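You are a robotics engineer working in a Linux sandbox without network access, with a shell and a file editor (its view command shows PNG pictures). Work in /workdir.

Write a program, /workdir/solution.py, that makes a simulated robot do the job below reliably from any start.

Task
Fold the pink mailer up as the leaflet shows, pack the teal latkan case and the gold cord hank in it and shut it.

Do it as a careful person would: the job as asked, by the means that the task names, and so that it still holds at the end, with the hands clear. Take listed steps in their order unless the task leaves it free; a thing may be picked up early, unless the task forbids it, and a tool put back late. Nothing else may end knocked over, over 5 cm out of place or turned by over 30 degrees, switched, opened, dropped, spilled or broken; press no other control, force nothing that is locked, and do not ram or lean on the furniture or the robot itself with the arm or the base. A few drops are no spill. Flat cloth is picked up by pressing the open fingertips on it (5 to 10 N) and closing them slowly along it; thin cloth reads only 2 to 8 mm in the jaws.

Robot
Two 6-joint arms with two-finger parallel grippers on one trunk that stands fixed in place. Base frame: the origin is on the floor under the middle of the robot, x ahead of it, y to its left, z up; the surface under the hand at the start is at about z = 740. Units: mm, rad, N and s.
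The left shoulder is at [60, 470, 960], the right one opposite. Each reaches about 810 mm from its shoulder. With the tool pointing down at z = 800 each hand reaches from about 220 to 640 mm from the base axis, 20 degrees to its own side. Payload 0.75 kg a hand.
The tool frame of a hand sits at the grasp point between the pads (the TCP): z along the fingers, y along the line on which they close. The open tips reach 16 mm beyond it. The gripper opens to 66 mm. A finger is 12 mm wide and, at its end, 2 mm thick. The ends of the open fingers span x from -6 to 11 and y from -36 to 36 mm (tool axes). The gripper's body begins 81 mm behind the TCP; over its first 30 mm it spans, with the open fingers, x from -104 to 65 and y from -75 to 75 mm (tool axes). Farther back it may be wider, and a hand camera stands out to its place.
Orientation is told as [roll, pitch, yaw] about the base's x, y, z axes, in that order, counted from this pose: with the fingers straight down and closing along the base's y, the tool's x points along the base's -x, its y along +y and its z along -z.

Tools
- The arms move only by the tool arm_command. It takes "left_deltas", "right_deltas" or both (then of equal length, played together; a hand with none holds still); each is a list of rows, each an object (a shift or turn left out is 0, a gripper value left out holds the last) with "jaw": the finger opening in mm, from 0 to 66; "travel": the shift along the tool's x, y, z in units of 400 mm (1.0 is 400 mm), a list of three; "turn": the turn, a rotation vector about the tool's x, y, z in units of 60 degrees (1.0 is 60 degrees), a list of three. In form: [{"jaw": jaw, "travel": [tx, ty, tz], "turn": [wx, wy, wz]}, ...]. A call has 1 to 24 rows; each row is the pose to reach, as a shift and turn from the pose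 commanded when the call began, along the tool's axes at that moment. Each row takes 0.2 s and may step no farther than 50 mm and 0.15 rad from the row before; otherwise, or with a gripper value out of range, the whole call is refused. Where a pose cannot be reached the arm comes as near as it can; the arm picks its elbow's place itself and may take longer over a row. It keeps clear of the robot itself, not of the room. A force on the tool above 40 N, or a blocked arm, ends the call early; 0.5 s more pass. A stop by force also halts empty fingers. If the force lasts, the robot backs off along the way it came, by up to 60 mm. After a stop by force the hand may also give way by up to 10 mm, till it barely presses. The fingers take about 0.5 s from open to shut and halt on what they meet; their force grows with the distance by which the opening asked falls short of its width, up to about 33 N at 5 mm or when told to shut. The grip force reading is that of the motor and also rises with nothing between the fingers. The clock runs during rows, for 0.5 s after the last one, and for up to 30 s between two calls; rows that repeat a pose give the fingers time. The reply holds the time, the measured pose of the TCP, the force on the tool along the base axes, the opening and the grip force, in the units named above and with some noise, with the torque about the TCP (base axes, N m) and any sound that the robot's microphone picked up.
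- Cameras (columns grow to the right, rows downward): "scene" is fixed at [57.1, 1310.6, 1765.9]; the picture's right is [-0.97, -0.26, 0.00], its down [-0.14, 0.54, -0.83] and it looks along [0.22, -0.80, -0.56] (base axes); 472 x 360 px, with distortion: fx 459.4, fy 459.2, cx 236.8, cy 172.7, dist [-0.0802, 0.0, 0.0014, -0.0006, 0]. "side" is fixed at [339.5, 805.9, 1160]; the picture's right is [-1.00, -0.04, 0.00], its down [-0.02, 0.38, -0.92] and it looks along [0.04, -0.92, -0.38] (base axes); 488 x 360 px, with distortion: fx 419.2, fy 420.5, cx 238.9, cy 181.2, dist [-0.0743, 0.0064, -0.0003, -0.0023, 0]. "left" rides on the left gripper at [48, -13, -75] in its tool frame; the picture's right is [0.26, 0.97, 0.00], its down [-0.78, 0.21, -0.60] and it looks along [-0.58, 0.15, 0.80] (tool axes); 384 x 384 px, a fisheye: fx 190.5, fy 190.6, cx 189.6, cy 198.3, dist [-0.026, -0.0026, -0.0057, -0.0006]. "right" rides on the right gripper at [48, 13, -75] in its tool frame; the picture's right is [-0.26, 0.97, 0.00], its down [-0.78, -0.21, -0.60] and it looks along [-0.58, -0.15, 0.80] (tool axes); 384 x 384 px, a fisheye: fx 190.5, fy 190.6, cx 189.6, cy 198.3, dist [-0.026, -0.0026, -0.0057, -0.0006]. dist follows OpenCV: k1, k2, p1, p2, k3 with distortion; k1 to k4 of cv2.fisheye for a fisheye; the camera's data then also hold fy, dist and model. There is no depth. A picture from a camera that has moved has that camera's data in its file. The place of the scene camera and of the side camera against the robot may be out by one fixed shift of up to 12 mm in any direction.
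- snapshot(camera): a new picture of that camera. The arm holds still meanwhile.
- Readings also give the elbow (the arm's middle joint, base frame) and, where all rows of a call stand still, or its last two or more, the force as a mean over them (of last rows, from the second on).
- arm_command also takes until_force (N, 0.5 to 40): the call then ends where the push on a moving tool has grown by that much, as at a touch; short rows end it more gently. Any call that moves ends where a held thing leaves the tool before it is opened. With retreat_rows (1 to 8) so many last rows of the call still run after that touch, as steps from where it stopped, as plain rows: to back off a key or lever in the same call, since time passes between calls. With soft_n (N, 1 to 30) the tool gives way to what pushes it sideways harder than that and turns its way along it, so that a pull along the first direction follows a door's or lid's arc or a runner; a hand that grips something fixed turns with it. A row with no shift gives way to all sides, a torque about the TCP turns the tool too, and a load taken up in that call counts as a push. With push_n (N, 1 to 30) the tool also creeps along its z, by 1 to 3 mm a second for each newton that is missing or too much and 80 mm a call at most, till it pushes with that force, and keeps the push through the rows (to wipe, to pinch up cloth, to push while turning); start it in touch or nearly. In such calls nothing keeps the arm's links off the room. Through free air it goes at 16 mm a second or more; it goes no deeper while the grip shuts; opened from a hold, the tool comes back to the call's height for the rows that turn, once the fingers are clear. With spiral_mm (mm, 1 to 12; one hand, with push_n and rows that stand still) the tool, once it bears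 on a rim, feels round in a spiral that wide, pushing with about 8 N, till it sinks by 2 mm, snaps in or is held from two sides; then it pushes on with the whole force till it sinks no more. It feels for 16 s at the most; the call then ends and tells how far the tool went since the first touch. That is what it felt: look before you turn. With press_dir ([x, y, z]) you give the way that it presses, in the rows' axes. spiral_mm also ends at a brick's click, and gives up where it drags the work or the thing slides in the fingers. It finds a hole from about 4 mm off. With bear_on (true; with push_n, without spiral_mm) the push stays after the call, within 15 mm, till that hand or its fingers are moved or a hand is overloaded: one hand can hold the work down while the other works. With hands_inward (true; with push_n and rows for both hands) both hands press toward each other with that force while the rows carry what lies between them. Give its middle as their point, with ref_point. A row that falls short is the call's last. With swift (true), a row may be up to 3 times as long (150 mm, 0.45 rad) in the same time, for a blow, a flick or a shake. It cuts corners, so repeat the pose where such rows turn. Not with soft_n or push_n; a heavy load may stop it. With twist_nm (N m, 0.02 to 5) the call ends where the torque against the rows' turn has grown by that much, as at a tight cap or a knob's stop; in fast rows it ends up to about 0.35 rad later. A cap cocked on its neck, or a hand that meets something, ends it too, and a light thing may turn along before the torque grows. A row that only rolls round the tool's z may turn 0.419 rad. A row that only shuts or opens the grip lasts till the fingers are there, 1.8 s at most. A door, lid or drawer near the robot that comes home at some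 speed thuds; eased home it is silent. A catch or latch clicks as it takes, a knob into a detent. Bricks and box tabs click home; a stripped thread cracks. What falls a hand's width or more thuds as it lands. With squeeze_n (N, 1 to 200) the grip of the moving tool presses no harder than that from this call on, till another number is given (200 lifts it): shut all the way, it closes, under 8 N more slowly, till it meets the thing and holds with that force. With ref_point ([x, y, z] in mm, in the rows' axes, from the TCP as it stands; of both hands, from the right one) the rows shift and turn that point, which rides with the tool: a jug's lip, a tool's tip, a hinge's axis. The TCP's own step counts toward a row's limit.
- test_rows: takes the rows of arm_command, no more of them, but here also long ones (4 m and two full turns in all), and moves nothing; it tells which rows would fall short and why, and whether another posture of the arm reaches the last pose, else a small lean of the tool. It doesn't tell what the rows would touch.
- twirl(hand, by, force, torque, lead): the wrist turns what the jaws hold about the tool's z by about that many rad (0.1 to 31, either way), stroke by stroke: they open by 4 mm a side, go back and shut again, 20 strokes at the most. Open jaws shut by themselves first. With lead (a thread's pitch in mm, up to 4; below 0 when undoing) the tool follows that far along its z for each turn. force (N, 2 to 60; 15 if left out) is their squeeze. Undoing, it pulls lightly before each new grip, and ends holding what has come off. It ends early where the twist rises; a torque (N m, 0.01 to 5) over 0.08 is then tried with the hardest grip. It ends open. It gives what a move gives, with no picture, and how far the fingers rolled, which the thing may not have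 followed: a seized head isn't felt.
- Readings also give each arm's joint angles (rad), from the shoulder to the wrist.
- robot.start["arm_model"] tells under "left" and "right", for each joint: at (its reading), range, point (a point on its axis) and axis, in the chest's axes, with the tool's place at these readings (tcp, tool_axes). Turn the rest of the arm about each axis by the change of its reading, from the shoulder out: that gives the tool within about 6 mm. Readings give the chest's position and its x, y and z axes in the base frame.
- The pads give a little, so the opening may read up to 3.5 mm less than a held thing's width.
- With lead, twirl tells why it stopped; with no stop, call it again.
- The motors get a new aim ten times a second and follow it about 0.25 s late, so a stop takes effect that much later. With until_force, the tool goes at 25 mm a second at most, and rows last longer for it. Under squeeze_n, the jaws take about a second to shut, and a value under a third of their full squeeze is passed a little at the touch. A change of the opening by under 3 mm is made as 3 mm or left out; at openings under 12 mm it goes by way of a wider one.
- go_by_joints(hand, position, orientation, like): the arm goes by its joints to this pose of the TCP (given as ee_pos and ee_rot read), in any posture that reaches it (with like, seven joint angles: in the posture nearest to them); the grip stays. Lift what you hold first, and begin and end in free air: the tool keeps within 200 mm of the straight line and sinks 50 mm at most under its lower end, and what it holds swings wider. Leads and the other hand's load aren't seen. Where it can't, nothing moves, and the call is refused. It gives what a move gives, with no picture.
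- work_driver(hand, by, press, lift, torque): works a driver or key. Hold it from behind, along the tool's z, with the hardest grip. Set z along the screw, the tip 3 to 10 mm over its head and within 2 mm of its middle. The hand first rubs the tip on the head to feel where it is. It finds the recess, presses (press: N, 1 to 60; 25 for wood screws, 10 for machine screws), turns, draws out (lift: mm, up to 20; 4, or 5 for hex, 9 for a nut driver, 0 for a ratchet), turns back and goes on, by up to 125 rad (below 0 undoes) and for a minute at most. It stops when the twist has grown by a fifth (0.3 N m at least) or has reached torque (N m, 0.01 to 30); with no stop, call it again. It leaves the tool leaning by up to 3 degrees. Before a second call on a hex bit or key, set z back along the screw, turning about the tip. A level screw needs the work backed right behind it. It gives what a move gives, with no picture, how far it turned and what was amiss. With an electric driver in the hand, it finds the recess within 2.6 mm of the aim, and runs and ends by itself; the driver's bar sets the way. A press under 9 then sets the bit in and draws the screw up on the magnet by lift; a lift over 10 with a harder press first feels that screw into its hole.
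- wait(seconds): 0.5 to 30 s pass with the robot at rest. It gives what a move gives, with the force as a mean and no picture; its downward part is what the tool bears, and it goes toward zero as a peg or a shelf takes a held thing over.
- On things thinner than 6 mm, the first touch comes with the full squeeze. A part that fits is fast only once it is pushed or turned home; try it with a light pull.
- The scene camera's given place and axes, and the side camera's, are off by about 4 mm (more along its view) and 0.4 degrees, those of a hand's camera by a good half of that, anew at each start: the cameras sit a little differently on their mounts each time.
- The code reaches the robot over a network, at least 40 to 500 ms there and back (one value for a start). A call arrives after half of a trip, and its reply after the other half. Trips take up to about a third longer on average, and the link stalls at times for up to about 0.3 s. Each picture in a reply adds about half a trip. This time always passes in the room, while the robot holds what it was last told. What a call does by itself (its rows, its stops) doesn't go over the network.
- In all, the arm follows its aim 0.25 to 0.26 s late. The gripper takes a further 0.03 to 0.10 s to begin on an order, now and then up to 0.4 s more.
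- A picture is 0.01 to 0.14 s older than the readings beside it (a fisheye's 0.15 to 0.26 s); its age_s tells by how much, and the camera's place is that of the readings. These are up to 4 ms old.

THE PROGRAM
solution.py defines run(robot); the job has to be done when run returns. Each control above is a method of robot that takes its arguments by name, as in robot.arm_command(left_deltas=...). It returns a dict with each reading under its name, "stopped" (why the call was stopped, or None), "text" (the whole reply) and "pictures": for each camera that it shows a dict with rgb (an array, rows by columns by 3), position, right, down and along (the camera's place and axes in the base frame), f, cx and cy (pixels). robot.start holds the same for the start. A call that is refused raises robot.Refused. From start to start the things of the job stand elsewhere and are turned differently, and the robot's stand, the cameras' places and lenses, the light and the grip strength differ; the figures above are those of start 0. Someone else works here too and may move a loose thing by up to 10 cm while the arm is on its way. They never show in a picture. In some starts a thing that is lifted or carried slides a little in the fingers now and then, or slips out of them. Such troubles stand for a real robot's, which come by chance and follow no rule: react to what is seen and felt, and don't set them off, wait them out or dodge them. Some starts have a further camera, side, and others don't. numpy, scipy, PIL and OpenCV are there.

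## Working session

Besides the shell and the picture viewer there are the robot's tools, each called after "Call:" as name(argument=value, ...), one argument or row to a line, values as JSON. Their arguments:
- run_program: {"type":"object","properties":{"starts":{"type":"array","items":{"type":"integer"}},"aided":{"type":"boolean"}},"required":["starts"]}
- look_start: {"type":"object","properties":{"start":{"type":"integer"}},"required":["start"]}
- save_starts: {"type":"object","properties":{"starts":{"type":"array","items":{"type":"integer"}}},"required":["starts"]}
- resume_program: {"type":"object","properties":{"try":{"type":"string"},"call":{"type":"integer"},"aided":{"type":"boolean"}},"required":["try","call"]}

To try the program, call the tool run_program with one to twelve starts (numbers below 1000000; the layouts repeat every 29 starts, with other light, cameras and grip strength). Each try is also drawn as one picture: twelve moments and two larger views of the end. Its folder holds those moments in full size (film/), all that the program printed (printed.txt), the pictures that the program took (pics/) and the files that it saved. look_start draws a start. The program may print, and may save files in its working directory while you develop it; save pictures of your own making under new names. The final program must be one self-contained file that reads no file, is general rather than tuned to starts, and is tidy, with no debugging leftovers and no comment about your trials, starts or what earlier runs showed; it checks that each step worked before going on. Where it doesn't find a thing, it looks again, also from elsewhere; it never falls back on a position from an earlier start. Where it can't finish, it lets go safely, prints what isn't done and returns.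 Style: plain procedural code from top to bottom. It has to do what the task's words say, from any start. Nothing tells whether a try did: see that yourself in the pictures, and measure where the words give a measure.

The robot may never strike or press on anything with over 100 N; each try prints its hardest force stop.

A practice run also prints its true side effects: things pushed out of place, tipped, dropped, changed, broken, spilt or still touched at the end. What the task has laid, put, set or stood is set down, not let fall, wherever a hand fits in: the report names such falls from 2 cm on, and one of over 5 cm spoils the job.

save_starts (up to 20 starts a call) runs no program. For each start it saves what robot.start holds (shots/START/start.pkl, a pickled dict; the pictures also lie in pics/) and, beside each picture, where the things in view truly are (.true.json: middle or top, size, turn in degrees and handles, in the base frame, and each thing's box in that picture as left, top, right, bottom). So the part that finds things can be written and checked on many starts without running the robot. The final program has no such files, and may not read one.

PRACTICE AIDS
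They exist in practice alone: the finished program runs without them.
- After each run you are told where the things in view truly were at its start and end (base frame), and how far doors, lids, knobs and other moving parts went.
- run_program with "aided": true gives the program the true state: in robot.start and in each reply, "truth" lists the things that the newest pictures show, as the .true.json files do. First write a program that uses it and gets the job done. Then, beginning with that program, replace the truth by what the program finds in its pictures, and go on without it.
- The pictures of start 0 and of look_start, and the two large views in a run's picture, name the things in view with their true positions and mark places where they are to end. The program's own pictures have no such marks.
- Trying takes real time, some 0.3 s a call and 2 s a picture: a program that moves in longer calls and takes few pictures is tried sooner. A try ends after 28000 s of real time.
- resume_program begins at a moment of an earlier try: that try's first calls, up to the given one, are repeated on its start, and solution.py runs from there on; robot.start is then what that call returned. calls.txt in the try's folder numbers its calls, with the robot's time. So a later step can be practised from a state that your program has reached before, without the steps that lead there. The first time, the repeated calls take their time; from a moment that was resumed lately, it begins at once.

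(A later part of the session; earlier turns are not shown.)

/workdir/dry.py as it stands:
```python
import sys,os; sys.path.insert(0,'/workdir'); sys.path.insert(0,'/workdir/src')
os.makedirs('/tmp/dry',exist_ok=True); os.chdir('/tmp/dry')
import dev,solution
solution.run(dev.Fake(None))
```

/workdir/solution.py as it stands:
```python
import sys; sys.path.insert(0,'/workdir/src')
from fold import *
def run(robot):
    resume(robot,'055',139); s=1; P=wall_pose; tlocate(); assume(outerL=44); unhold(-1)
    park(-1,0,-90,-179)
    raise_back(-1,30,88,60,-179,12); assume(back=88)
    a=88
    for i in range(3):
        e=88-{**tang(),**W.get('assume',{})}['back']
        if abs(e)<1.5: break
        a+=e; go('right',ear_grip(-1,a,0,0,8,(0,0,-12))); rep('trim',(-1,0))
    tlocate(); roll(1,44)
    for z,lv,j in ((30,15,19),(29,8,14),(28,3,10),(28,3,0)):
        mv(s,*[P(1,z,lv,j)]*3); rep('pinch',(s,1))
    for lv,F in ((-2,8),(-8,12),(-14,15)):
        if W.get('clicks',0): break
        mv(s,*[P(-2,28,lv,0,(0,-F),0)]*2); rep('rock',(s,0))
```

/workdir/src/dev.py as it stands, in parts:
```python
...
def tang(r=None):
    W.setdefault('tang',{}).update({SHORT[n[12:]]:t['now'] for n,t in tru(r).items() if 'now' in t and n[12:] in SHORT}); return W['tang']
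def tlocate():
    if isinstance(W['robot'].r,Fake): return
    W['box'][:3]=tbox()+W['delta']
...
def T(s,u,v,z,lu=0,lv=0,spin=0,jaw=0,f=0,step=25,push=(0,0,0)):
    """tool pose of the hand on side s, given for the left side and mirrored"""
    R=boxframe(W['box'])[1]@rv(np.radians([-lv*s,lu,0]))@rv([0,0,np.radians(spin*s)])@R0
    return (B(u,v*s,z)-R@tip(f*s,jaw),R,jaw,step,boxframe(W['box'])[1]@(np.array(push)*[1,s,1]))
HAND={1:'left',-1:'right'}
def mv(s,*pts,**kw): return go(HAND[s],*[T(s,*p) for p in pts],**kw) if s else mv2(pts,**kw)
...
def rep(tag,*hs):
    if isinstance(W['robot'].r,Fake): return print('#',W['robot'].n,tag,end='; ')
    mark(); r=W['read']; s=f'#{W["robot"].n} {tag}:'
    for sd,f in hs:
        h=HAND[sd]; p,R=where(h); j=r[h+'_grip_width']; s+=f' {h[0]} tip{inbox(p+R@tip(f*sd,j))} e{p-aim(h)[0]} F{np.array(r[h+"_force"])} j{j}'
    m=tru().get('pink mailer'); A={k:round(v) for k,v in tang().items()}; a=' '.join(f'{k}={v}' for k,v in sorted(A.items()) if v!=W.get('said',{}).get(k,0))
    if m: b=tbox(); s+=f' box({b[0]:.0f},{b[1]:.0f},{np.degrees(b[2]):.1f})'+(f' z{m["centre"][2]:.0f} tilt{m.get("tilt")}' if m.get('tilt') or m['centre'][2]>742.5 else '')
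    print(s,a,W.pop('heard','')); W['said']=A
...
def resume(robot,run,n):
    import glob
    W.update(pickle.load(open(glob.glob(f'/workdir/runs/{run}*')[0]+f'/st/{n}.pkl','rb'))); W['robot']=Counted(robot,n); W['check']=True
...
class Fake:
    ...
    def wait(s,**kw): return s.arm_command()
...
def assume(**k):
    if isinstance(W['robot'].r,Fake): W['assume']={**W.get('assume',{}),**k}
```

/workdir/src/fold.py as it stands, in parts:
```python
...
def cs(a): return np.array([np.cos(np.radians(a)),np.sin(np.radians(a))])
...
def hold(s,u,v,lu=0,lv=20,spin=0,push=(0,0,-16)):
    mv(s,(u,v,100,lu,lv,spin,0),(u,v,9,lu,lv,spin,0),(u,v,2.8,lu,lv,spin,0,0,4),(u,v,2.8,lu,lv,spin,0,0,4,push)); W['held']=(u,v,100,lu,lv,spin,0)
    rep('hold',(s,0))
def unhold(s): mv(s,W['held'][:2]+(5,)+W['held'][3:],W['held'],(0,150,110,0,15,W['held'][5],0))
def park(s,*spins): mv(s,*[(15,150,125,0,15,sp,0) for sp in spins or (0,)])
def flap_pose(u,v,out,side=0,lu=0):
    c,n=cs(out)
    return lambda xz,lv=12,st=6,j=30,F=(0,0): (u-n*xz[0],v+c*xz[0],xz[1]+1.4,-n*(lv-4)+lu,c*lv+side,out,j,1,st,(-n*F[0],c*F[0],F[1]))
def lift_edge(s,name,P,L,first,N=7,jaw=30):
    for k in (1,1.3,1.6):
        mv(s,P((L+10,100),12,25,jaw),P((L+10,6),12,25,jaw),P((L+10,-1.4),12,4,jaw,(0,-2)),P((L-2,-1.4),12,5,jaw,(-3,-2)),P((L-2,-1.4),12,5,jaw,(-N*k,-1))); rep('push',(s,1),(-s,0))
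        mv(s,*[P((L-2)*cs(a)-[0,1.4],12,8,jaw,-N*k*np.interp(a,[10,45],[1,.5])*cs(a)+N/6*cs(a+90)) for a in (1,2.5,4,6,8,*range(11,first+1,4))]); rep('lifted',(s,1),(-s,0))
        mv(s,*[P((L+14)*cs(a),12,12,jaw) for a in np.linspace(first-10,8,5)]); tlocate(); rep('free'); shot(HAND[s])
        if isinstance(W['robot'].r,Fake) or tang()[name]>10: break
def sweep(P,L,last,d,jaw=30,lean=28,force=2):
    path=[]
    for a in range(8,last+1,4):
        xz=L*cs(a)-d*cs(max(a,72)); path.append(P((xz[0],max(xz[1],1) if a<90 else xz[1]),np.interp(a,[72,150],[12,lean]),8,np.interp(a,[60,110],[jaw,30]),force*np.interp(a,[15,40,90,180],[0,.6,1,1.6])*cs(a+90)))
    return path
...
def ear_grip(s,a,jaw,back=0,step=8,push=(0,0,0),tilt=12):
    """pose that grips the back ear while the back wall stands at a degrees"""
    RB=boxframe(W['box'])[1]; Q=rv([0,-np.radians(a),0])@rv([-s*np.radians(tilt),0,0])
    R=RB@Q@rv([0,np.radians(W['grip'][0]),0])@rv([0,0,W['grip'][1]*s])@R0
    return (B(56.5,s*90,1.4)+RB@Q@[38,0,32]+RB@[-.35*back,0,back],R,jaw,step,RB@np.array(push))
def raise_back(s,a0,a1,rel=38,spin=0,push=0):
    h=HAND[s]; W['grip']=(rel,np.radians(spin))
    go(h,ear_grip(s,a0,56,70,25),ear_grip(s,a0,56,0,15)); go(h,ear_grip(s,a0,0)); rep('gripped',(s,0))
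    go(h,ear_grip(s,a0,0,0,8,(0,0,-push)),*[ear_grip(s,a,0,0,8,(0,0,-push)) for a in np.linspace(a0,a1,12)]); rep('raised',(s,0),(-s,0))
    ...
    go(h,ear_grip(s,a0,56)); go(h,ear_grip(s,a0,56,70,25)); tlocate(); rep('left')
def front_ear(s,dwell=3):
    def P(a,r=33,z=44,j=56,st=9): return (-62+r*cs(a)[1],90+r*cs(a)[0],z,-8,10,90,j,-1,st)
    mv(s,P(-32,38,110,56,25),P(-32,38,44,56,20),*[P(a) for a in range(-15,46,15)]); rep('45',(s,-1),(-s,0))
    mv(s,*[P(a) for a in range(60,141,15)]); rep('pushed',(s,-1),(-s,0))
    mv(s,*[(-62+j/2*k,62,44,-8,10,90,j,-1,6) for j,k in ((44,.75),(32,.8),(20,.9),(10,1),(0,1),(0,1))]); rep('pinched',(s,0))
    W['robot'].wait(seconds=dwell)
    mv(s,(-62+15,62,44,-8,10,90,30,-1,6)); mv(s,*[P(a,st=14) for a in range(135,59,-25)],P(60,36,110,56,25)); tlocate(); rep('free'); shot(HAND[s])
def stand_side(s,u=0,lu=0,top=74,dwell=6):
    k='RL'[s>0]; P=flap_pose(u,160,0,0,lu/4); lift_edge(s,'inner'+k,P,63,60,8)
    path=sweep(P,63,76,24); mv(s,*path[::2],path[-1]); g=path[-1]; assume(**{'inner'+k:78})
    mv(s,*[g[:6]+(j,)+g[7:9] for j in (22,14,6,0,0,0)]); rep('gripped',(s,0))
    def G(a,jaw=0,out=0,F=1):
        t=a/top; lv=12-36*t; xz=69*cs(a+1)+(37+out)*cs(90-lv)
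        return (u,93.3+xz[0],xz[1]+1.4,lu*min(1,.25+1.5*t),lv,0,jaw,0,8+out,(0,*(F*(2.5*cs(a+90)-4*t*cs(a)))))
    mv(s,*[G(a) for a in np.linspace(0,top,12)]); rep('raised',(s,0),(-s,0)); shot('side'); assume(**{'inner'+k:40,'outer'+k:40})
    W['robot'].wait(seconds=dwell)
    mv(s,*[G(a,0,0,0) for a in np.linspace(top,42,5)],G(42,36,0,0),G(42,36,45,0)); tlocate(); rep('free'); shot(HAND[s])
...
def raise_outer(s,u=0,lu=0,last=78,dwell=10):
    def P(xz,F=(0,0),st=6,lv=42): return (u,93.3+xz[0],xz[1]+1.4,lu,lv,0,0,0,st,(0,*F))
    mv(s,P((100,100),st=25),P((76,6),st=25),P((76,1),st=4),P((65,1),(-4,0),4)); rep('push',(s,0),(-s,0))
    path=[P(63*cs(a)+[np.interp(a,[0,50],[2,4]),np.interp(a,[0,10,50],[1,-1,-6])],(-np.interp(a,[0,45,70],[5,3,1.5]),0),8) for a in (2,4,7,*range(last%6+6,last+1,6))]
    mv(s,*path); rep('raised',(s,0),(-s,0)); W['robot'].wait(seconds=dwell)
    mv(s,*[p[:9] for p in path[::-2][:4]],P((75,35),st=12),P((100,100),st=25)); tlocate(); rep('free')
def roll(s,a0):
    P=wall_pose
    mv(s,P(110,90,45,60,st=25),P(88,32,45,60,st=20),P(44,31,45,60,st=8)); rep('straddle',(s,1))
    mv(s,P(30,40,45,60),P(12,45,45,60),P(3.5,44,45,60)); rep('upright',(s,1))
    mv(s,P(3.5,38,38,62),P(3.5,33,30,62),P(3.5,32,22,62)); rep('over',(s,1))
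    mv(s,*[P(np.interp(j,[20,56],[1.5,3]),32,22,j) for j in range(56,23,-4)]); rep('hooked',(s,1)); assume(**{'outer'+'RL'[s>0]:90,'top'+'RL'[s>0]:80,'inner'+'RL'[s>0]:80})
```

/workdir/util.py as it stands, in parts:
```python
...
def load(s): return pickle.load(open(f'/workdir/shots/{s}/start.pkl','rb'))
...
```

Call:
resume_program(
  try="055_start18",
  call=139,
  aided=true,
)

```text
start 18: the program ran to its end; ended at 615 s after 20 calls; force stops 0; side effects: order box right back ear is still touched; order box left side is still touched; order box left inner is still touched; order box right front ear is still touched; picture: runs/056_start18/film.png
truly, at the start (base frame, mm): pink mailer middle [314.0, 49.0, 741.0], turned -91.0 degrees; teal latkan case middle [396.0, 345.0, 749.0], turned 25.0 degrees; pink mailer inside top [318.0, 49.0, 743.0], turned -91.0 degrees; gold cord hank middle [410.0, -287.0, 748.0], turned -156.0 degrees; pink mailer left back ear middle [404.0, 162.0, 741.0], turned to 0.0 degrees (shut 90.0, open 0.0); pink mailer left outer wall middle [317.0, 174.0, 741.0], turned to -0.0 degrees (shut 90.0, open 0.0); pink mailer left wall top middle [318.0, 209.0, 741.0], turned to 0.0 degrees (shut 90.0, open 0.0); pink mailer left inner wall middle [319.0, 243.0, 741.0], turned to 0.0 degrees (shut 90.0, open 0.0); pink mailer left lid wing middle [492.0, 150.0, 741.0], turned to 0.0 degrees (shut 90.0, open 0.0); pink mailer back wall middle [402.0, 47.0, 741.0], turned to -0.0 degrees (shut 90.0, open 0.0); pink mailer left front ear middle [231.0, 166.0, 741.0], turned to -0.0 degrees (shut 90.0, open 0.0); pink mailer lid middle [489.0, 45.0, 741.0], turned to -0.0 degrees (shut 90.0, open 0.0);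 pink mailer right outer wall middle [311.0, -76.0, 741.0], turned to -0.0 degrees (shut 90.0, open 0.0); pink mailer right wall top middle [310.0, -111.0, 741.0], turned to 0.0 degrees (shut 90.0, open 0.0); pink mailer right front ear middle [225.0, -64.0, 741.0], turned to -0.0 degrees (shut 90.0, open 0.0); pink mailer right inner wall middle [309.0, -145.0, 741.0], turned to 0.0 degrees (shut 90.0, open 0.0)
truly, at the end (base frame, mm): pink mailer middle [369.0, -11.0, 741.0], turned -94.0 degrees; teal latkan case middle [396.0, 345.0, 749.0], turned 25.0 degrees; pink mailer inside top [373.0, -11.0, 743.0], turned -94.0 degrees; gold cord hank middle [410.0, -287.0, 748.0], turned -156.0 degrees; pink mailer right back ear middle [395.0, -107.0, 773.0], turned to 79.5 degrees (shut 90.0, open 0.0); pink mailer left front ear middle [339.0, 82.0, 775.0], turned to 90.1 degrees (shut 90.0, open 0.0); pink mailer left inner wall middle [375.0, 76.0, 776.0], turned to 111.4 degrees (shut 90.0, open 0.0); pink mailer left wall top middle [375.0, 79.0, 806.0], turned to 68.6 degrees (shut 90.0, open 0.0); pink mailer left outer wall middle [375.0, 82.0, 773.0], turned to 90.4 degrees (shut 90.0, open 0.0); pink mailer right outer wall middle [360.0, -135.0, 742.0], turned to 0.8 degrees (shut 90.0, open 0.0); pink mailer left back ear middle [408.0, 77.0, 773.0], turned to 90.0 degrees (shut 90.0, open 0.0); pink mailer right front ear middle [326.0, -93.0, 775.0], turned to 100.4 degrees (shut 90.0, open 0.0); pink mailer right inner wall middle [358.0, -164.0, 780.0], turned to 21.4 degrees (shut 90.0, open 0.0); pink mailer right wall top middle [358.0, -167.0, 746.0], turned to 75.7 degrees (shut 90.0, open 0.0); pink mailer right lid wing middle [423.0, -120.0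, 860.0], turned to 0.0 degrees (shut 90.0, open 0.0); pink mailer front wall middle [308.0, -6.0, 772.0], turned to 81.8 degrees (shut 90.0, open 0.0)
truly, parts that move: pink mailer left back ear turns from 90 (shut) to 0 (open) degrees: 0 at the start, 0 to 92.6 on the way, 90 at the end; pink mailer left outer wall turns from 90 (shut) to 0 (open) degrees: -0 at the start, -0 to 90.4 on the way, 90.4 at the end; pink mailer left wall top turns from 90 (shut) to 0 (open) degrees: 0 at the start, 0 to 121.6 on the way, 68.6 at the end; pink mailer left inner wall turns from 90 (shut) to 0 (open) degrees: 0 at the start, 0 to 117.2 on the way, 111.4 at the end; pink mailer left lid wing turns from 90 (shut) to 0 (open) degrees: 0 at the start, 0 to 0 on the way, 0 at the end; pink mailer back wall turns from 90 (shut) to 0 (open) degrees: -0 at the start, -0 to 87.9 on the way, 87.7 at the end; pink mailer left front ear turns from 90 (shut) to 0 (open) degrees: -0 at the start, -0 to 100.1 on the way, 90.1 at the end; pink mailer lid turns from 90 (shut) to 0 (open) degrees: -0 at the start, -0.3 to -0 on the way, -0.3 at the end
#144 gripped: r tip[ 70.8 -97.   29.1] e[ 3.2 -2.7 -2.6] F[-7.1 -4.4  2.1] j1.8 box(372,-11,-3.0) z746 tilt4 bearR=79 outerL=43 topL=67 
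#145 raised: r tip[ 39.7 -98.3  25.1] e[ 3.1 -3.9 -1.6] F[5.5 0.5 9.3] j1.8 l tip[ -6.9 195.4 102.2] e[-3.9  2.4  0.8] F[ 1.2 -0.7 -1.5] j0.0 box(372,-10,-4.7) back=83 bearR=78 outerR=1 
#146 trim: r tip[ 37.6 -98.   23.9] e[ 3.  -3.5 -1. ] F[ 3.6  1.1 17.1] j1.8 box(370,-10,-4.6) back=88 bearR=79 
#147 straddle: l tip[-27.9 137.   33. ] e[ 2.2 -0.4  1.9] F[-3.   2.9  2. ] j59.7 box(370,-9,-4.0) fearR=100 innerL=12 innerR=21 outerL=62 topL=79 
#148 upright: l tip[-28.7  98.1  43.4] e[ 1.2  1.2 -0.8] F[-2.   4.8  2.4] j59.7 box(370,-9,-4.0) innerL=11 outerL=90 topL=68 

   near at #149 of 6 rows: {'l d405-wingL': (0, 4)}
#149 over: l tip[-29.4  96.7  33.2] e[ 0.6 -0.6  1.3] F[-1.8  3.6  1.5] j62.7 box(370,-9,-4.4) front=79 innerL=33 topL=70 

   near at #150 of 9 rows: {'l d405-wingL': (0, 2)}
STOPPED stopped in row 9 (left hand): the held thing left the tool; the comman
#151 hooked: l tip[-29.7  96.2  32.6] e[0.3 0.9 0.8] F[-1.6 -2.4  0. ] j24.9 box(370,-10,-4.0) bearL=93 fearL=89 innerL=90 outerL=89 topL=62 

   near at #152 of 4 rows: {'l d405-wingL': (2, 0)}
STOPPED stopped in row 4 (left hand): the held thing left the tool; the comman
#153 pinch: l tip[-29.   95.1  35.2] e[1.  0.2 5.3] F[-4.5  7.   0.7] j20.1 box(370,-10,-4.1) z742 tilt1 bearL=91 bearR=80 front=80 innerL=99 topL=61 
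#154 pinch: l tip[-28.3  94.   35.3] e[ 1.7 -1.   6.4] F[-5.2  7.4  0.4] j15.3 box(370,-12,-3.9) bearL=90 fearR=101 innerL=106 topL=62 
#155 pinch: l tip[-28.5  92.7  35.3] e[ 1.3 -2.3  7.4] F[-5.3  6.5 -0.3] j11.7 box(370,-12,-4.0) fearL=90 innerL=111 outerL=90 topL=63 

   near at #156 of 3 rows: {'l fing-topL': (-1, 0)}
#156 pinch: l tip[-28.5  93.2  34.9] e[ 0.9 -5.2  7.2] F[ 1.8 -6.4 -0.8] j8.7 box(370,-12,-3.9) fearR=100 front=81 innerL=117 topL=62 

   near at #157 of 3 rows: {'l fing-topL': (-1, 0)}
#157 rock: l tip[-28.7  89.5  34.9] e[ 1.  -1.7  6.8] F[-5.1  8.3 12.2] j8.4 box(368,-11,-4.0) innerL=115 topL=65 
#158 rock: l tip[-27.9  90.1  34.5] e[ 2.  -1.2  6.5] F[-5.5  8.8 15.2] j9.3 box(368,-11,-4.0) front=82 innerL=113 topL=67 

   near at #159 of 3 rows: {'hands rail': (11, 2)}
#159 rock: l tip[-27.4  91.6  33.5] e[2.6 0.2 5.6] F[-6.  13.8 18.6] j12.6 box(368,-11,-4.0) innerL=111 topL=69
```

```bash
cd /workdir; for r in 019 024 025 027; do echo == $r; cat runs/$r*/solution.py | tail -n +3; done; grep -v near runs/025*/printed.txt | cut -c1-230; grep -v near runs/027*/printed.txt | cut -c1-230 | head -14
```

```text
== 019
def run(robot):
    resume(robot,'009',14); W['delta']=W['box'][:3]-tbox()
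    drag([295,10,0])
    for s in (1,-1):
        k='L' if s>0 else 'R'
        park(s); hold(-s,30,48,0,14,press=7); crease(s,'bear'+k,84,90,0,51,56,184,6); assume(**{'bear'+k:92}); unhold(-s)
    hold(1,-8,40,-15,15,press=8); raise_back(-1,0,80); assume(back=33); leave_back(-1,80,45); unhold(1); park(-1); shot('left','right','side')
    drag([372,5,0],-5,105,12,0,-5)
    park(1,0,90); hold(-1,33,34,0,22,press=11); crease(1,'front',-56.5,40,90,62,52,184,5,66,18,18,13); shot('side'); assume(front=92)
    mv(-1,W['held']); hold(-1,18,30,5,press=7); front_ear(1); assume(fearL=92); unhold(-1); park(1,0); park(-1,0,90)
    hold(1,18,30,5,press=7); front_ear(-1); assume(fearR=92); unhold(1); park(-1,0); shot('left','right','side')
    for s in (1,-1):
        k='L' if s>0 else 'R'
        park(s); hold(-s,10,-20,4,15,press=7); crease(s,'inner'+k,10,160,0,63,64,180); unhold(-s); assume(**{'inner'+k:76,'top'+k:9})
== 024
def run(robot):
    resume(robot,'019',56)
    park(1,0,90); hold(-1,17,26,0,17,0,(-6,0,-22)); P=flap_pose(-56.5,32,90,0)
    lift_edge(1,'front',P,62,47,12,66); assume(front=18)
    if tang()['front']<10 and not isinstance(robot,Fake): return
    mv(-1,(17,26,10,0,17,0,0)); mv(-1,(17,37,10,0,20,0,0),(17,37,2.8,0,20,0,0,0,4),(17,37,2.8,0,20,0,0,0,4,(-4,0,-22)))
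    P=flap_pose(-56.5,42,90,18)
    path=sweep(P,62,176,21,66,18,5)
    for a,b in ((0,14),(14,22),(22,30),(30,43)):
        mv(1,*path[a:b:2],path[b-1]); rep('sweep',(1,1),(-1,0))
    W["robot"].wait(seconds=8)
    mv(1,*[p[:8]+(14,) for p in path[:16:-4]],P((66)*cs(65),12,14),P((37,100),12,25)); tlocate(); rep('free'); shot('left','side'); assume(front=92)
    if tang()['front']<70 and not isinstance(robot,Fake): return
    unhold(-1); hold(-1,18,30,5); front_ear(1); assume(fearL=92); unhold(-1); park(1,0); park(-1,0,90)
    hold(1,18,30,5); front_ear(-1); assume(fearR=92); unhold(1); park(-1,0); shot('left','right','side')
== 025
def run(robot):
    resume(robot,'024',62)
    mv(-1,(17,26,10,0,17,0,0)); mv(-1,(17,37,10,0,20,0,0),(17,37,2.8,0,20,0,0,0,4),(17,37,2.8,0,20,0,0,0,4,(-4,0,-22)))
    P=flap_pose(-56.5,42,90,18)
    path=sweep(P,62,132,21,66,18,4)
    mv(1,*path[::2],path[-1]); rep('sweep',(1,1),(-1,0))
    for t in (1,1,2,4):
        for i in range(t): W["robot"].wait(seconds=20)
        rep('held',(1,1))
        mv(1,*[p[:8]+(14,) for p in path[:10:-4]]); W["robot"].wait(seconds=2); rep('free')
        if t<4: mv(1,*path[14::2],path[-1])
    W["robot"].wait(seconds=30); rep('later')
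    mv(1,P((66)*cs(55),12,14),P((50,100),12,25)); tlocate(); rep('free'); shot('left','side'); assume(front=85)
    if tang()['front']<70 and not isinstance(robot,Fake): return
    unhold(-1); hold(-1,18,30,5); front_ear(1); assume(fearL=92); unhold(-1); park(1,0); park(-1,0,90)
    hold(1,18,30,5); front_ear(-1); assume(fearR=92); unhold(1); park(-1,0); shot('left','right','side')
== 027
def run(robot):
    resume(robot,'025',88); assume(front=85); unhold(-1)
    for s in (1,-1):
        k='L' if s>0 else 'R'
        park(s,90); hold(-s,-20,30,0,20,0,(0,0,-20)); mv(-s,(-20,30,2.8,-17,20,0,0,0,4,(-2,0,-20))); rep('leaned',(-s,0)); assume(front=78); shot('side')
        front_ear(s); assume(**{'fear'+k:92}); mv(-s,(-20,30,2.8,0,20,0,0,0,4,(0,0,-10))); unhold(-s); park(s,0); assume(front=85)
        if tang()['fear'+k]<70 and not isinstance(robot,Fake): return
    shot('left','right','side')
    for s in (1,-1):
        k='L' if s>0 else 'R'
        park(s); hold(-s,10,-20,4,12,0,(0,-3,-18)); crease(s,'inner'+k,10,160,0,63,64,180); unhold(-s); assume(**{'inner'+k:76,'top'+k:9})
#65 sweep: l tip[-29.8  40.   31.6] e[-0.1 -1.9 -0.2] F[-8.9  4.7  7.8] j31.2 r tip[ 17.6 -39.    2.3] e[ 0.5 -1.9 -0.4] F[10.6  4.9 23.3] j0.0 box(376,0,-2.1) fearL=-4 fearR=-4 front=137 
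#66 held: l tip[-27.5  39.3  30.5] e[ 2.3 -2.5 -1.3] F[-7.4  1.9  6.2] j31.5 box(376,0,-2.1) fearL=-12 fearR=-12 front=141 
#68 free: box(376,0,-2.1) fearL=0 fearR=0 front=84 
#70 held: l tip[-26.4  41.5  30.6] e[ 3.1 -0.5 -1.1] F[-7.1  4.8  6.9] j30.9 box(376,-0,-2.2) fearL=-13 fearR=-13 front=141 
#72 free: box(375,-0,-2.5) fearL=-1 fearR=-1 front=84 
#75 held: l tip[-25.9  42.   29.9] e[ 3.4  0.1 -1.9] F[-6.7  4.   7.3] j30.6 box(375,-1,-2.5) fearL=-18 fearR=-18 front=143 
#77 free: box(375,-1,-2.5) fearL=-6 fearR=-6 front=85 
#82 held: l tip[-25.6  41.8  29.9] e[ 3.6 -0.2 -1.8] F[-5.3  1.3  6. ] j30.6 box(374,-1,-2.8) fearL=-17 fearR=-17 front=142 
#84 free: box(374,-1,-2.8) fearL=-6 fearR=-6 front=85 
#85 later: box(374,-1,-2.8)  
#86 free: box(374,-1,-2.8) front=80 
#90 hold: r tip[ 15.  -30.5   3. ] e[-3.  -0.3  0.2] F[ 0.3  1.9 21.2] j0.0 box(373,1,-3.1)  
#92 pushed: l tip[-34.9  66.   44.6] e[-1.7 -0.6  0.5] F[-3.6  4.1  1.8] j55.8 r tip[ 15.2 -30.7   2.9] e[-2.9 -0.6  0.1] F[ 0.8  0.2 22.9] j0.0 box(373,1,-3.2) fearL=0 front=123 topL=1 
#93 pinched: l tip[-56.3  61.3  42.5] e[-1.3 -0.7 -1.5] F[-4.   4.6  0.6] j0.0 box(373,1,-3.2) front=102 
#96 free: box(374,1,-3.4) fearL=1 front=85 
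#101 hold: l tip[14.9 30.1  3.2] e[-3.   0.2  0.4] F[ 0.3 -0.5 25.9] j0.0 box(374,0,-3.4)  
#103 pushed: r tip[-34.4 -66.4  43.5] e[-0.9  0.4 -0.4] F[-3.2 -5.1  1.8] j55.5 l tip[14.9 31.1  3.4] e[-3.   1.1  0.6] F[-0.4  1.5 23. ] j0.0 box(374,0,-3.4) fearL=0 fearR=1 front=119 topR=1 
#104 pinched: r tip[-55.4 -62.   42.3] e[-0.4  0.1 -1.7] F[-4.3 -4.1  1. ] j0.0 box(374,0,-3.4) front=98 
#107 free: box(375,0,-3.2) front=85 
#91 hold: r tip[-21.4 -29.5   2.5] e[-1.4  0.6 -0.3] F[ 4.   5.3 26.9] j0.0 box(374,1,-3.4)  

#92 leaned: r tip[-22.  -30.3   4.5] e[-1.9 -0.3  1.6] F[ 3.9  5.  14.8] j0.0 box(374,1,-3.3) front=79 
#94 45: l tip[-39.3 112.8  44. ] e[-0.4 -0.6  0.2] F[-3.5  3.8  1. ] j55.5 r tip[-22.2 -31.2   4. ] e[-2.3 -1.2  1.2] F[ 5.6  4.1 14.6] j0.0 box(374,-0,-4.6) fearL=70 front=80 
#95 pushed: l tip[-38.5  67.8  43.9] e[ 0.3  0.9 -0.2] F[-1.5  3.7 -0.1] j55.5 r tip[-22.3 -31.1   4.7] e[-2.4 -1.1  1.8] F[ 5.6  3.1 14.3] j0.0 box(374,-1,-4.6) fearL=141 front=77 
#96 pinched: l tip[-62.7  62.2  41.9] e[-0.6  0.1 -2. ] F[-1.5  0.5 -7.9] j7.5 box(372,0,-4.0) fearL=172 front=80 
#99 free: box(370,2,-2.7) fearL=100 front=73 

#105 hold: l tip[-21.4  30.3   3. ] e[-1.5  0.3  0.2] F[ 3.9 -4.8 23.3] j0.0 box(370,0,-2.7)  

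#106 leaned: l tip[-22.7  30.6   5.5] e[-2.6  0.6  2.7] F[ 2.1 -0.3 17.8] j0.0 box(370,0,-2.7)  
#108 45: r tip[ -39.5 -113.9   43.5] e[-0.5 -0.5 -0.3] F[-3.6 -4.   1.8] j55.5 l tip[-22.4  30.9   5. ] e[-2.3  1.   2.2] F[ 2.3 -3.  16.5] j0.0 box(370,0,-2.7) fearR=60 front=80 
#109 pushed: r tip[-36.9 -67.1  44. ] e[ 1.8 -0.2 -0.1] F[-1.5 -4.9  0.8] j55.8 l tip[-23.1  30.1   5.6] e[-3.1  0.2  2.7] F[ 3.4 -3.2 15.7] j0.0 box(370,0,-2.7) fearR=140 front=78 
#110 pinched: r tip[-60.9 -61.7  42.5] e[ 1.2  0.3 -1.5] F[-0.5  0.2 -7.5] j6.9 box(370,0,-2.8) fearR=172 front=80 
```

```bash
cd /workdir && python3 - <<'E'
p='/workdir/src/fold.py'; s=open(p).read()
i=s.index('def front_ear'); j=s.index('def stand_side')
s=s[:i]+'''def front_ear(s,dwell=14):
    def P(a,r=33,z=44,j=56,st=9): return (-62+r*cs(a)[1],90+r*cs(a)[0],z,-8,10,90,j,-1,st)
    park(s,90); hold(-s,-20,30,0,20,0,(0,0,-16)); mv(-s,(-20,30,2.8,-17,20,0,0,0,4,(-2,0,-16))); assume(front=78)
    mv(s,P(-32,38,110,56,25),P(-32,38,44,56,20),*[P(a) for a in range(-15,136,15)],(-39.5,62,44,-8,10,90,42,-1,6),(-39.5,62,44,-8,10,90,30,-1,6),(-39.5,62,44,-8,10,90,30,-1,6)); rep('pushed',(s,-1),(-s,0))
    W['robot'].wait(seconds=dwell); rep('held')
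    mv(s,P(135),*[P(a,st=14) for a in range(110,59,-25)],P(60,36,110,56,25)); assume(**{'fear'+'RL'[s>0]:88})
    mv(-s,(-20,30,2.8,0,20,0,0,0,4,(0,0,-10))); unhold(-s); park(s,0); assume(front=87); tlocate(); rep('free')
def front_wall(last=137):
    park(1,0,90); hold(-1,17,26,0,17,0,(-5,0,-18)); P=flap_pose(-56.5,32,90,0)
    lift_edge(1,'front',P,62,47,12,66); assume(front=18)
    mv(-1,(17,26,10,0,17,0,0)); mv(-1,(17,37,10,0,20,0,0),(17,37,2.8,0,20,0,0,0,4),(17,37,2.8,0,20,0,0,0,4,(-4,0,-18)))
    P=flap_pose(-56.5,42,90,18); path=sweep(P,62,last-(last-8)%4,21,66,18,4)
    mv(1,*path[::2],path[-1]); rep('sweep',(1,1),(-1,0)); W['robot'].wait(seconds=20); rep('held',(1,1))
    mv(1,*[p[:8]+(14,) for p in path[:10:-4]],P((66)*cs(50),12,14),P((60,100),12,25)); assume(front=87); unhold(-1); tlocate(); rep('free')
def set_tops(u=6):
    LR=((1,1),(-1,1)); P=flap_pose(u,160,0,0,0); L=63; N=8; jaw=30
    mv(0,P((L+10,100),12,25,jaw),P((L+10,6),12,25,jaw),P((L+10,-1.4),12,4,jaw,(0,-2)),P((L-2,-1.4),12,5,jaw,(-3,-2)),P((L-2,-1.4),12,5,jaw,(-N,-1)))
    mv(0,*[P((L-2)*cs(a)-[0,1.4],12,8,jaw,-N*np.interp(a,[10,45],[1,.5])*cs(a)+N/6*cs(a+90)) for a in (1,2.5,4,6,8,*range(11,61,4))]); rep('lifted',*LR)
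    mv(0,*[P((L+14)*cs(a),12,12,jaw) for a in np.linspace(50,8,5)]); tlocate(); rep('free')
    path=sweep(P,63,76,24); mv(0,*path[::2],path[-1]); assume(innerL=80,innerR=80)
    Q=lambda v,z,lv,j,F=0,H=0,st=6:(u,v,z,0,lv,0,j,-1,st,(0,-H,-F))
    mv(0,Q(142,25,8,28),Q(142,8,6,27),Q(142,2.8,4,27,0,0,3),Q(142,2.8,4,27,14)); rep('planted',*LR); assume(innerL=30,topL=80,innerR=30,topR=80)
    mv(0,*[Q(142,2.8,lv,j,15,H) for lv,j,H in ((4,20,5),(-3,19,7),(-10,18,10),(-17,15,14),(-23,12,18)) for _ in range(4)]); rep('pushed',*LR)
    W['robot'].wait(seconds=25); rep('dwell',*LR)
    mv(0,Q(142,2.8,-23,14,10,0),Q(140,2.8,-15,28,6),Q(138,3,-5,44,2),Q(136,8,2,54)); mv(0,Q(136,30,5,56,st=15),Q(136,100,5,56,st=25)); tlocate(); rep('open')
    assume(innerL=12,innerR=12,topL=70,topR=70)
def hold_back(s):
    raise_back(s,30,91,60,-179,12); assume(back=88); a=91
    for i in range(3):
        e=88.5-{**tang(),**W.get('assume',{})}['back']
        if abs(e)<1.5: break
        a+=e; go(HAND[s],ear_grip(s,a,0,0,8,(0,0,-12))); rep('trim',(s,0))
    tlocate()
def pinch_side(s):
    P=wall_pose; n=W.get('clicks',0)
    for z,lv,j in ((30,15,19),(29,8,14),(28,3,10),(28,3,0)):
        mv(s,*[P(0,z,lv,j)]*3); rep('pinch',(s,1))
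        if W.get('clicks',0)>n: return True
    for lv,F in ((-2,8),(-8,12),(-14,15)):
        mv(s,*[P(-2,28,lv,0,(0,-F),0)]*2); rep('rock',(s,0))
        if W.get('clicks',0)>n: return True
'''+s[j:]
open(p,'w').write(s)
E
cat > solution.py <<'E'
import sys; sys.path.insert(0,'/workdir/src')
from fold import *
def run(robot):
    resume(robot,'019',56); W['left']['push']=W['right']['push']=np.zeros(3)
    front_wall(136)
    if tang()['front']<80 and not isinstance(robot,Fake): return
    front_ear(1); front_ear(-1)
    set_tops()
    park(1); hold(-1,12,34,0,18,0,(0,-2,-15)); raise_outer(1); assume(outerL=44); unhold(-1)
    park(-1,0,-90,-179); hold_back(-1); roll(1,44); pinch_side(1)
E
python3 dry.py | grep -E "near|Error"
```

```text
   near at #59 of 18 rows: {'l platform': (5, 12)}
   near at #60 of 15 rows: {'hands rail': (3, 12)}
   near at #61 of 6 rows: {'hands rail': (11, 0)}
   near at #72 of 3 rows: {'r fing-front': (-10, 2)}
   near at #77 of 3 rows: {'r eye-front': (4, 0)}
   near at #82 of 3 rows: {'l q4': (0.28, 2), 'l fing-front': (-10, 2)}
   near at #87 of 3 rows: {'l eye-front': (4, 0)}
   near at #97 of 10 rows: {'l fing-fearL': (0, 4), 'r fing-fearR': (0, 4)}Traceback (most recent call last):
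  File "/workdir/dry.py", line 4, in <module>
    solution.run(dev.Fake(None))
    ~~~~~~~~~~~~^^^^^^^^^^^^^^^^
  File "/workdir/solution.py", line 10, in run
    park(-1,0,-90,-179); hold_back(-1); roll(1,44); pinch_side(1)
                         ~~~~~~~~~^^^^
  File "/workdir/src/fold.py", line 76, in hold_back
    raise_back(s,30,91,60,-179,12); assume(back=88); a=91
    ~~~~~~~~~~^^^^^^^^^^^^^^^^^^^^
  File "/workdir/src/fold.py", line 43, in raise_back
    go(h,ear_grip(s,a0,56,70,25),ear_grip(s,a0,56,0,15)); go(h,ear_grip(s,a0,0)); rep('gripped',(s,0))
    ~~^^^^^^^^^^^^^^^^^^^^^^^^^^^^^^^^^^^^^^^^^^^^^^^^^^
  File "/workdir/src/motion.py", line 69, in go
    def go(h,*pts,step=25,**kw): return play({h:route(h,pts,step)},**kw)
                                        ~~~~^^^^^^^^^^^^^^^^^^^^^^^^^^^^
  File "/workdir/src/motion.py", line 34, in play
    C={h:rows_for(h,list(paths[h])+[paths[h][-1]]*(n-len(paths[h]))) if h in paths else [(*W[h].get('goal',W[h]['cmd']),W[h]['jaw'])]*n for h in HANDS}
         ~~~~~~~~^^^^^^^^^^^^^^^^^^^^^^^^^^^^^^^^^^^^^^^^^^^^^^^^^^^
  File "/workdir/src/motion.py", line 26, in rows_for
    if e>1e-3 or (q<a['rng'][:,0]+.02).any() or (q>a['rng'][:,1]-.02).any() or q[2]<.3: raise RuntimeError(f'{h} cannot reach {p.round()} {q.round(2)} {e}')
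                                                                                        ^^^^^^^^^^^^^^^^^^^^^^^^^^^^^^^^^^^^^^^^^^^^^^^^^^^^^^^^^^^^^^^^^^^^
RuntimeError: right cannot reach [441. -93. 789.] [ 0.6  1.2  0.5  0.5  1.8 -2.6] 2.1119878965691898e-08
```

Call:
resume_program(
  try="019_start18",
  call=56,
  aided=true,
)

```text
start 18: the program ran to its end; ended at 221 s after 21 calls; force stops 0; side effects: none; picture: runs/057_start18/film.png
truly, at the start (base frame, mm): pink mailer middle [314.0, 49.0, 741.0], turned -91.0 degrees; teal latkan case middle [396.0, 345.0, 749.0], turned 25.0 degrees; pink mailer inside top [318.0, 49.0, 743.0], turned -91.0 degrees; gold cord hank middle [410.0, -287.0, 748.0], turned -156.0 degrees; pink mailer left back ear middle [404.0, 162.0, 741.0], turned to 0.0 degrees (shut 90.0, open 0.0); pink mailer left outer wall middle [317.0, 174.0, 741.0], turned to -0.0 degrees (shut 90.0, open 0.0); pink mailer left wall top middle [318.0, 209.0, 741.0], turned to 0.0 degrees (shut 90.0, open 0.0); pink mailer left inner wall middle [319.0, 243.0, 741.0], turned to 0.0 degrees (shut 90.0, open 0.0); pink mailer left lid wing middle [492.0, 150.0, 741.0], turned to 0.0 degrees (shut 90.0, open 0.0); pink mailer back wall middle [402.0, 47.0, 741.0], turned to -0.0 degrees (shut 90.0, open 0.0); pink mailer left front ear middle [231.0, 166.0, 741.0], turned to -0.0 degrees (shut 90.0, open 0.0); pink mailer lid middle [489.0, 45.0, 741.0], turned to -0.0 degrees (shut 90.0, open 0.0); pink mailer right outer wall middle [311.0, -76.0, 741.0], turned to -0.0 degrees (shut 90.0, open 0.0); pink mailer right wall top middle [310.0, -111.0, 741.0], turned to 0.0 degrees (shut 90.0, open 0.0); pink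 mailer right front ear middle [225.0, -64.0, 741.0], turned to -0.0 degrees (shut 90.0, open 0.0); pink mailer right inner wall middle [309.0, -145.0, 741.0], turned to 0.0 degrees (shut 90.0, open 0.0)
truly, at the end (base frame, mm): pink mailer middle [404.0, -5.0, 741.0], turned -103.0 degrees; teal latkan case middle [396.0, 345.0, 749.0], turned 25.0 degrees; pink mailer inside top [408.0, -6.0, 743.0], turned -103.0 degrees; gold cord hank middle [410.0, -287.0, 748.0], turned -156.0 degrees; pink mailer front wall middle [319.0, 15.0, 742.0], turned to 0.3 degrees (shut 90.0, open 0.0); pink mailer right wall top middle [369.0, -161.0, 742.0], turned to 0.1 degrees (shut 90.0, open 0.0); pink mailer right back ear middle [452.0, -111.0, 778.0], turned to 83.1 degrees (shut 90.0, open 0.0); pink mailer right outer wall middle [377.0, -127.0, 742.0], turned to 0.1 degrees (shut 90.0, open 0.0); pink mailer right inner wall middle [362.0, -194.0, 742.0], turned to 0.0 degrees (shut 90.0, open 0.0); pink mailer left front ear middle [345.0, 126.0, 742.0], turned to 0.1 degrees (shut 90.0, open 0.0); pink mailer right front ear middle [294.0, -98.0, 742.0], turned to 0.0 degrees (shut 90.0, open 0.0); pink mailer right lid wing middle [536.0, -142.0, 801.0], turned to 0.0 degrees (shut 90.0, open 0.0); pink mailer left outer wall middle [431.0, 117.0, 742.0], turned to 0.0 degrees (shut 90.0, open 0.0); pink mailer left wall top middle [439.0, 151.0, 742.0], turned to 0.0 degrees (shut 90.0, open 0.0); pink mailer left back ear middle [492.0, 67.0, 778.0], turned to 91.6 degrees (shut 90.0, open 0.0); pink mailer back wall middle [486.0, -23.0, 758.0], turned to 30.6 degrees (shut 90.0, open 0.0)
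truly, parts that move: pink mailer left back ear turns from 90 (shut) to 0 (open) degrees: 0 at the start, 0 to 172 on the way, 91.6 at the end; pink mailer left outer wall turns from 90 (shut) to 0 (open) degrees: -0 at the start, -0 to 0.2 on the way, 0 at the end; pink mailer left wall top turns from 90 (shut) to 0 (open) degrees: 0 at the start, 0 to 0.1 on the way, 0 at the end; pink mailer left inner wall turns from 90 (shut) to 0 (open) degrees: 0 at the start, 0 to 0 on the way, 0 at the end; pink mailer left lid wing turns from 90 (shut) to 0 (open) degrees: 0 at the start, 0 to 0 on the way, 0 at the end; pink mailer back wall turns from 90 (shut) to 0 (open) degrees: -0 at the start, -0 to 79.1 on the way, 30.6 at the end; pink mailer left front ear turns from 90 (shut) to 0 (open) degrees: -0 at the start, -0 to 0.1 on the way, 0.1 at the end; pink mailer lid turns from 90 (shut) to 0 (open) degrees: -0 at the start, -0.2 to -0 on the way, -0.2 at the end
#58 hold: r tip[ 14.9 -24.3   3.1] e[-2.1  1.7  0.2] F[ 8.7  4.5 29.1] j0.0 box(378,3,-1.5) back=30 

   near at #59 of 18 rows: {'l platform': (5, 12)}
#59 push: l tip[-115.3   33.4    0.7] e[1.2 0.8 0.8] F[-15.    7.5  -0.7] j66.0 r tip[ 15.3 -25.9   2.2] e[-1.8  0.2 -0.6] F[ 7.2  0.6 28.1] j0.0 box(378,2,-1.5)  

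   near at #60 of 15 rows: {'hands rail': (3, 12)}
#60 lifted: l tip[-91.2  37.5  35.7] e[ 6.3  5.5 -8.2] F[-1.5  1.1 -2.4] j66.0 r tip[ 15.3 -25.9   2.2] e[-1.8  0.2 -0.6] F[ 7.3  0.5 27.9] j0.0 box(380,2,-2.1)  

   near at #61 of 6 rows: {'hands rail': (11, 0)}
#61 free: box(380,2,-2.1)  

   near at #63 of 16 rows: {'hands rail': (9, 12)}
#63 push: l tip[-112.    33.2    0.7] e[4.4 0.5 1. ] F[-15.1   4.4  -0.3] j66.0 r tip[ 13.4 -27.8   2.4] e[-0.7 -1.9 -0.4] F[ 9.3  0.7 20.8] j0.0 box(385,-0,-3.7) back=31 

   near at #64 of 15 rows: {'hands rail': (0, 14)}
#64 lifted: l tip[-89.4  39.5  35.6] e[ 8.2  7.2 -8.4] F[ 0.4 -0.7 -1.2] j66.0 r tip[ 14.1 -28.2   2.5] e[ 0.  -2.4 -0.3] F[ 6.5 -1.8 29.3] j0.0 box(388,-1,-4.6)  

   near at #65 of 6 rows: {'hands rail': (10, 0)}
#65 free: box(388,-1,-4.6)  

   near at #67 of 16 rows: {'hands rail': (2, 12)}
#67 push: l tip[-107.4   36.3    0.6] e[9.1 3.  1.1] F[-15.2   5.   -0.1] j66.0 r tip[ 10.5 -28.4   2.5] e[ 3.1 -5.5 -0.3] F[ 9.7 -1.6 21.8] j0.0 box(397,-4,-7.9)  

   near at #68 of 15 rows: {'hands rail': (-7, 14)}
#68 lifted: l tip[-89.4  41.4  32.3] e[  8.6   8.7 -11.5] F[-0.4  1.6 -2.6] j66.0 r tip[ 10.4 -28.3   2.5] e[ 3.  -5.4 -0.2] F[ 6.4 -3.4 30.3] j0.0 box(398,-5,-8.9)  

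   near at #69 of 6 rows: {'hands rail': (1, 0)}
#69 free: box(398,-5,-8.9)  
#74 sweep: l tip[-22.8  46.4  25.5] e[ 4.8  3.7 -4.4] F[-3.4  2.8  1. ] j30.0 r tip[ 19.  -39.9   3.2] e[ 1.6 -3.1  0.4] F[ 7.   0.6 27.1] j0.0 box(405,-7,-12.4)  
#75 held: l tip[-20.7  45.3  24.7] e[ 6.7  2.5 -5.2] F[0.6 0.7 0.3] j30.0 box(405,-7,-12.5)  
#77 free: box(404,-5,-12.7)
```

```bash
cd /workdir
python3 - <<'E'
p='/workdir/src/fold.py'; s=open(p).read()
i=s.index('def front_wall'); j=s.index('def set_tops')
s=s[:i]+'''def plant_lift(s,u,v,out,L,last,back=6,press=15,lu=0):
    c,n=cs(out); hs=((s,1),) if s else ((1,1),(-1,1)); span=L+back
    def P(x,z,lv,j,F=0,st=6): return (u-n*x,v+c*x,z,-n*lv+lu,c*lv,out,j,-1,st,(0,0,-F))
    J=min(66,span+8)
    mv(s,P(-back,100,3,J,st=25),P(-back,10,3,J,st=25),P(-back,2.8,3,J,st=3),P(-back,2.8,3,J,press),*[P(-back,2.8,3,j,press) for j in (J-3,span-2,span-6,span-6,span-6)]); rep('closed',*hs)
    mv(s,*[P(-back,2.8,3-a,span-6-a/12,press) for a in range(2,last+1,4)]); rep('rocked',*hs); W['robot'].wait(seconds=3)
    mv(s,P(-back,2.8,3-last*.6,span-6,press),P(-back,2.8,3-last*.5,66,press),P(-back,2.8,-5,66,5),P(-back,8,3,66),P(-back+8,70,3,66,st=20)); tlocate(); rep('free')
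def front_wall(last=137):
    park(1,0,90); plant_lift(1,-56.5,0,90,53.7,42); assume(front=18)
    mv(1,(-100,42,100,-8,18,90,66,1)); hold(-1,17,37,0,20,0,(-4,0,-18))
    P=flap_pose(-56.5,42,90,18); path=sweep(P,62,last-(last-8)%4,21,66,18,4)
    mv(1,P((76,100),12,25,66),P((76,20),12,25,66),*path[::2],path[-1]); rep('sweep',(1,1),(-1,0)); W['robot'].wait(seconds=20); rep('held',(1,1))
    mv(1,*[p[:8]+(14,) for p in path[:10:-4]],P((66)*cs(50),12,14),P((60,100),12,25)); assume(front=87); unhold(-1); tlocate(); rep('free')
'''+s[j:]
s=s.replace("ear_grip(s,a0,56,70,25),ear_grip(s,a0,56,0,15)","ear_grip(s,a0,56,60,25),ear_grip(s,a0,56,0,15)")
open(p,'w').write(s)
E
cat > solution.py <<'E'
import sys; sys.path.insert(0,'/workdir/src')
from fold import *
def run(robot):
    resume(robot,'019',56); W['left']['push']=W['right']['push']=np.zeros(3)
    front_wall(136)
    if tang()['front']<80 and not isinstance(robot,Fake): return
    front_ear(1); front_ear(-1)
    set_tops()
    park(1); hold(-1,12,34,0,18,0,(0,-2,-15)); raise_outer(1); assume(outerL=44); unhold(-1)
E
python3 dry.py 2>&1| grep -E "near|Error"; python3 -c "
import sys; sys.path.insert(0,'src')
import pickle,numpy as np
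s=pickle.load(open('shots/18/start.pkl','rb')); print(np.round(s['arm_model']['left']['range'],2))"
```

```text
    if e>1e-3 or (q<a['rng'][:,0]+.02).any() or (q>a['rng'][:,1]-.02).any() or q[2]<.3: raise RuntimeError(f'{h} cannot reach {p.round()} {q.round(2)} {e}')
RuntimeError: left cannot reach [309.   7. 774.] [0.9 1.3 0.5 0.5 1.8 2.4] 8.927619956485462e-08
[[-3.05  3.05]
 [-1.82  1.22]
 [ 0.    0.  ]
 [ 0.03  3.11]
 [-3.05  3.05]
 [-1.83  2.2 ]
 [-3.05  3.05]]
```

```bash
cd /workdir && python3 - <<'E'
p='/workdir/src/fold.py'; s=open(p).read()
s=s.replace("def plant_lift(s,u,v,out,L,last,back=6,press=15,lu=0):","""def leans(out,lean,side):
    M=rv([0,0,np.radians(out)])@rv([-np.radians(lean),0,0])@rv([0,np.radians(side),0]); z=M[:,2]
    w=np.cross([0,0,1],z); w*=np.arccos(z[2])/max(np.linalg.norm(w),1e-9); S=rv(w).T@M
    return np.degrees(w[1]),-np.degrees(w[0]),out+(np.degrees(np.arctan2(S[1,0],S[0,0]))-out+180)%360-180
def plant_lift(s,u,v,out,L,last,back=6,press=15,side=0):""")
s=s.replace("return (u-n*x,v+c*x,z,-n*lv+lu,c*lv,out,j,-1,st,(0,0,-F))","return (u-n*x,v+c*x,z+5*abs(np.sin(np.radians(side))),*leans(out,lv,side),j,-1,st,(0,0,-F))")
s=s.replace("plant_lift(1,-56.5,0,90,53.7,42)","plant_lift(1,-56.5,0,90,53.7,38,side=15)")
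open(p,'w').write(s)
E
python3 dry.py 2>&1| grep -E "near|Error"
```

```text
   near at #71 of 3 rows: {'r fing-front': (-10, 2)}
   near at #76 of 3 rows: {'r eye-front': (4, 0)}
   near at #81 of 3 rows: {'l q4': (0.28, 2), 'l fing-front': (-10, 2)}
   near at #86 of 3 rows: {'l eye-front': (4, 0)}
   near at #96 of 10 rows: {'l fing-fearL': (0, 4), 'r fing-fearR': (0, 4)}
```

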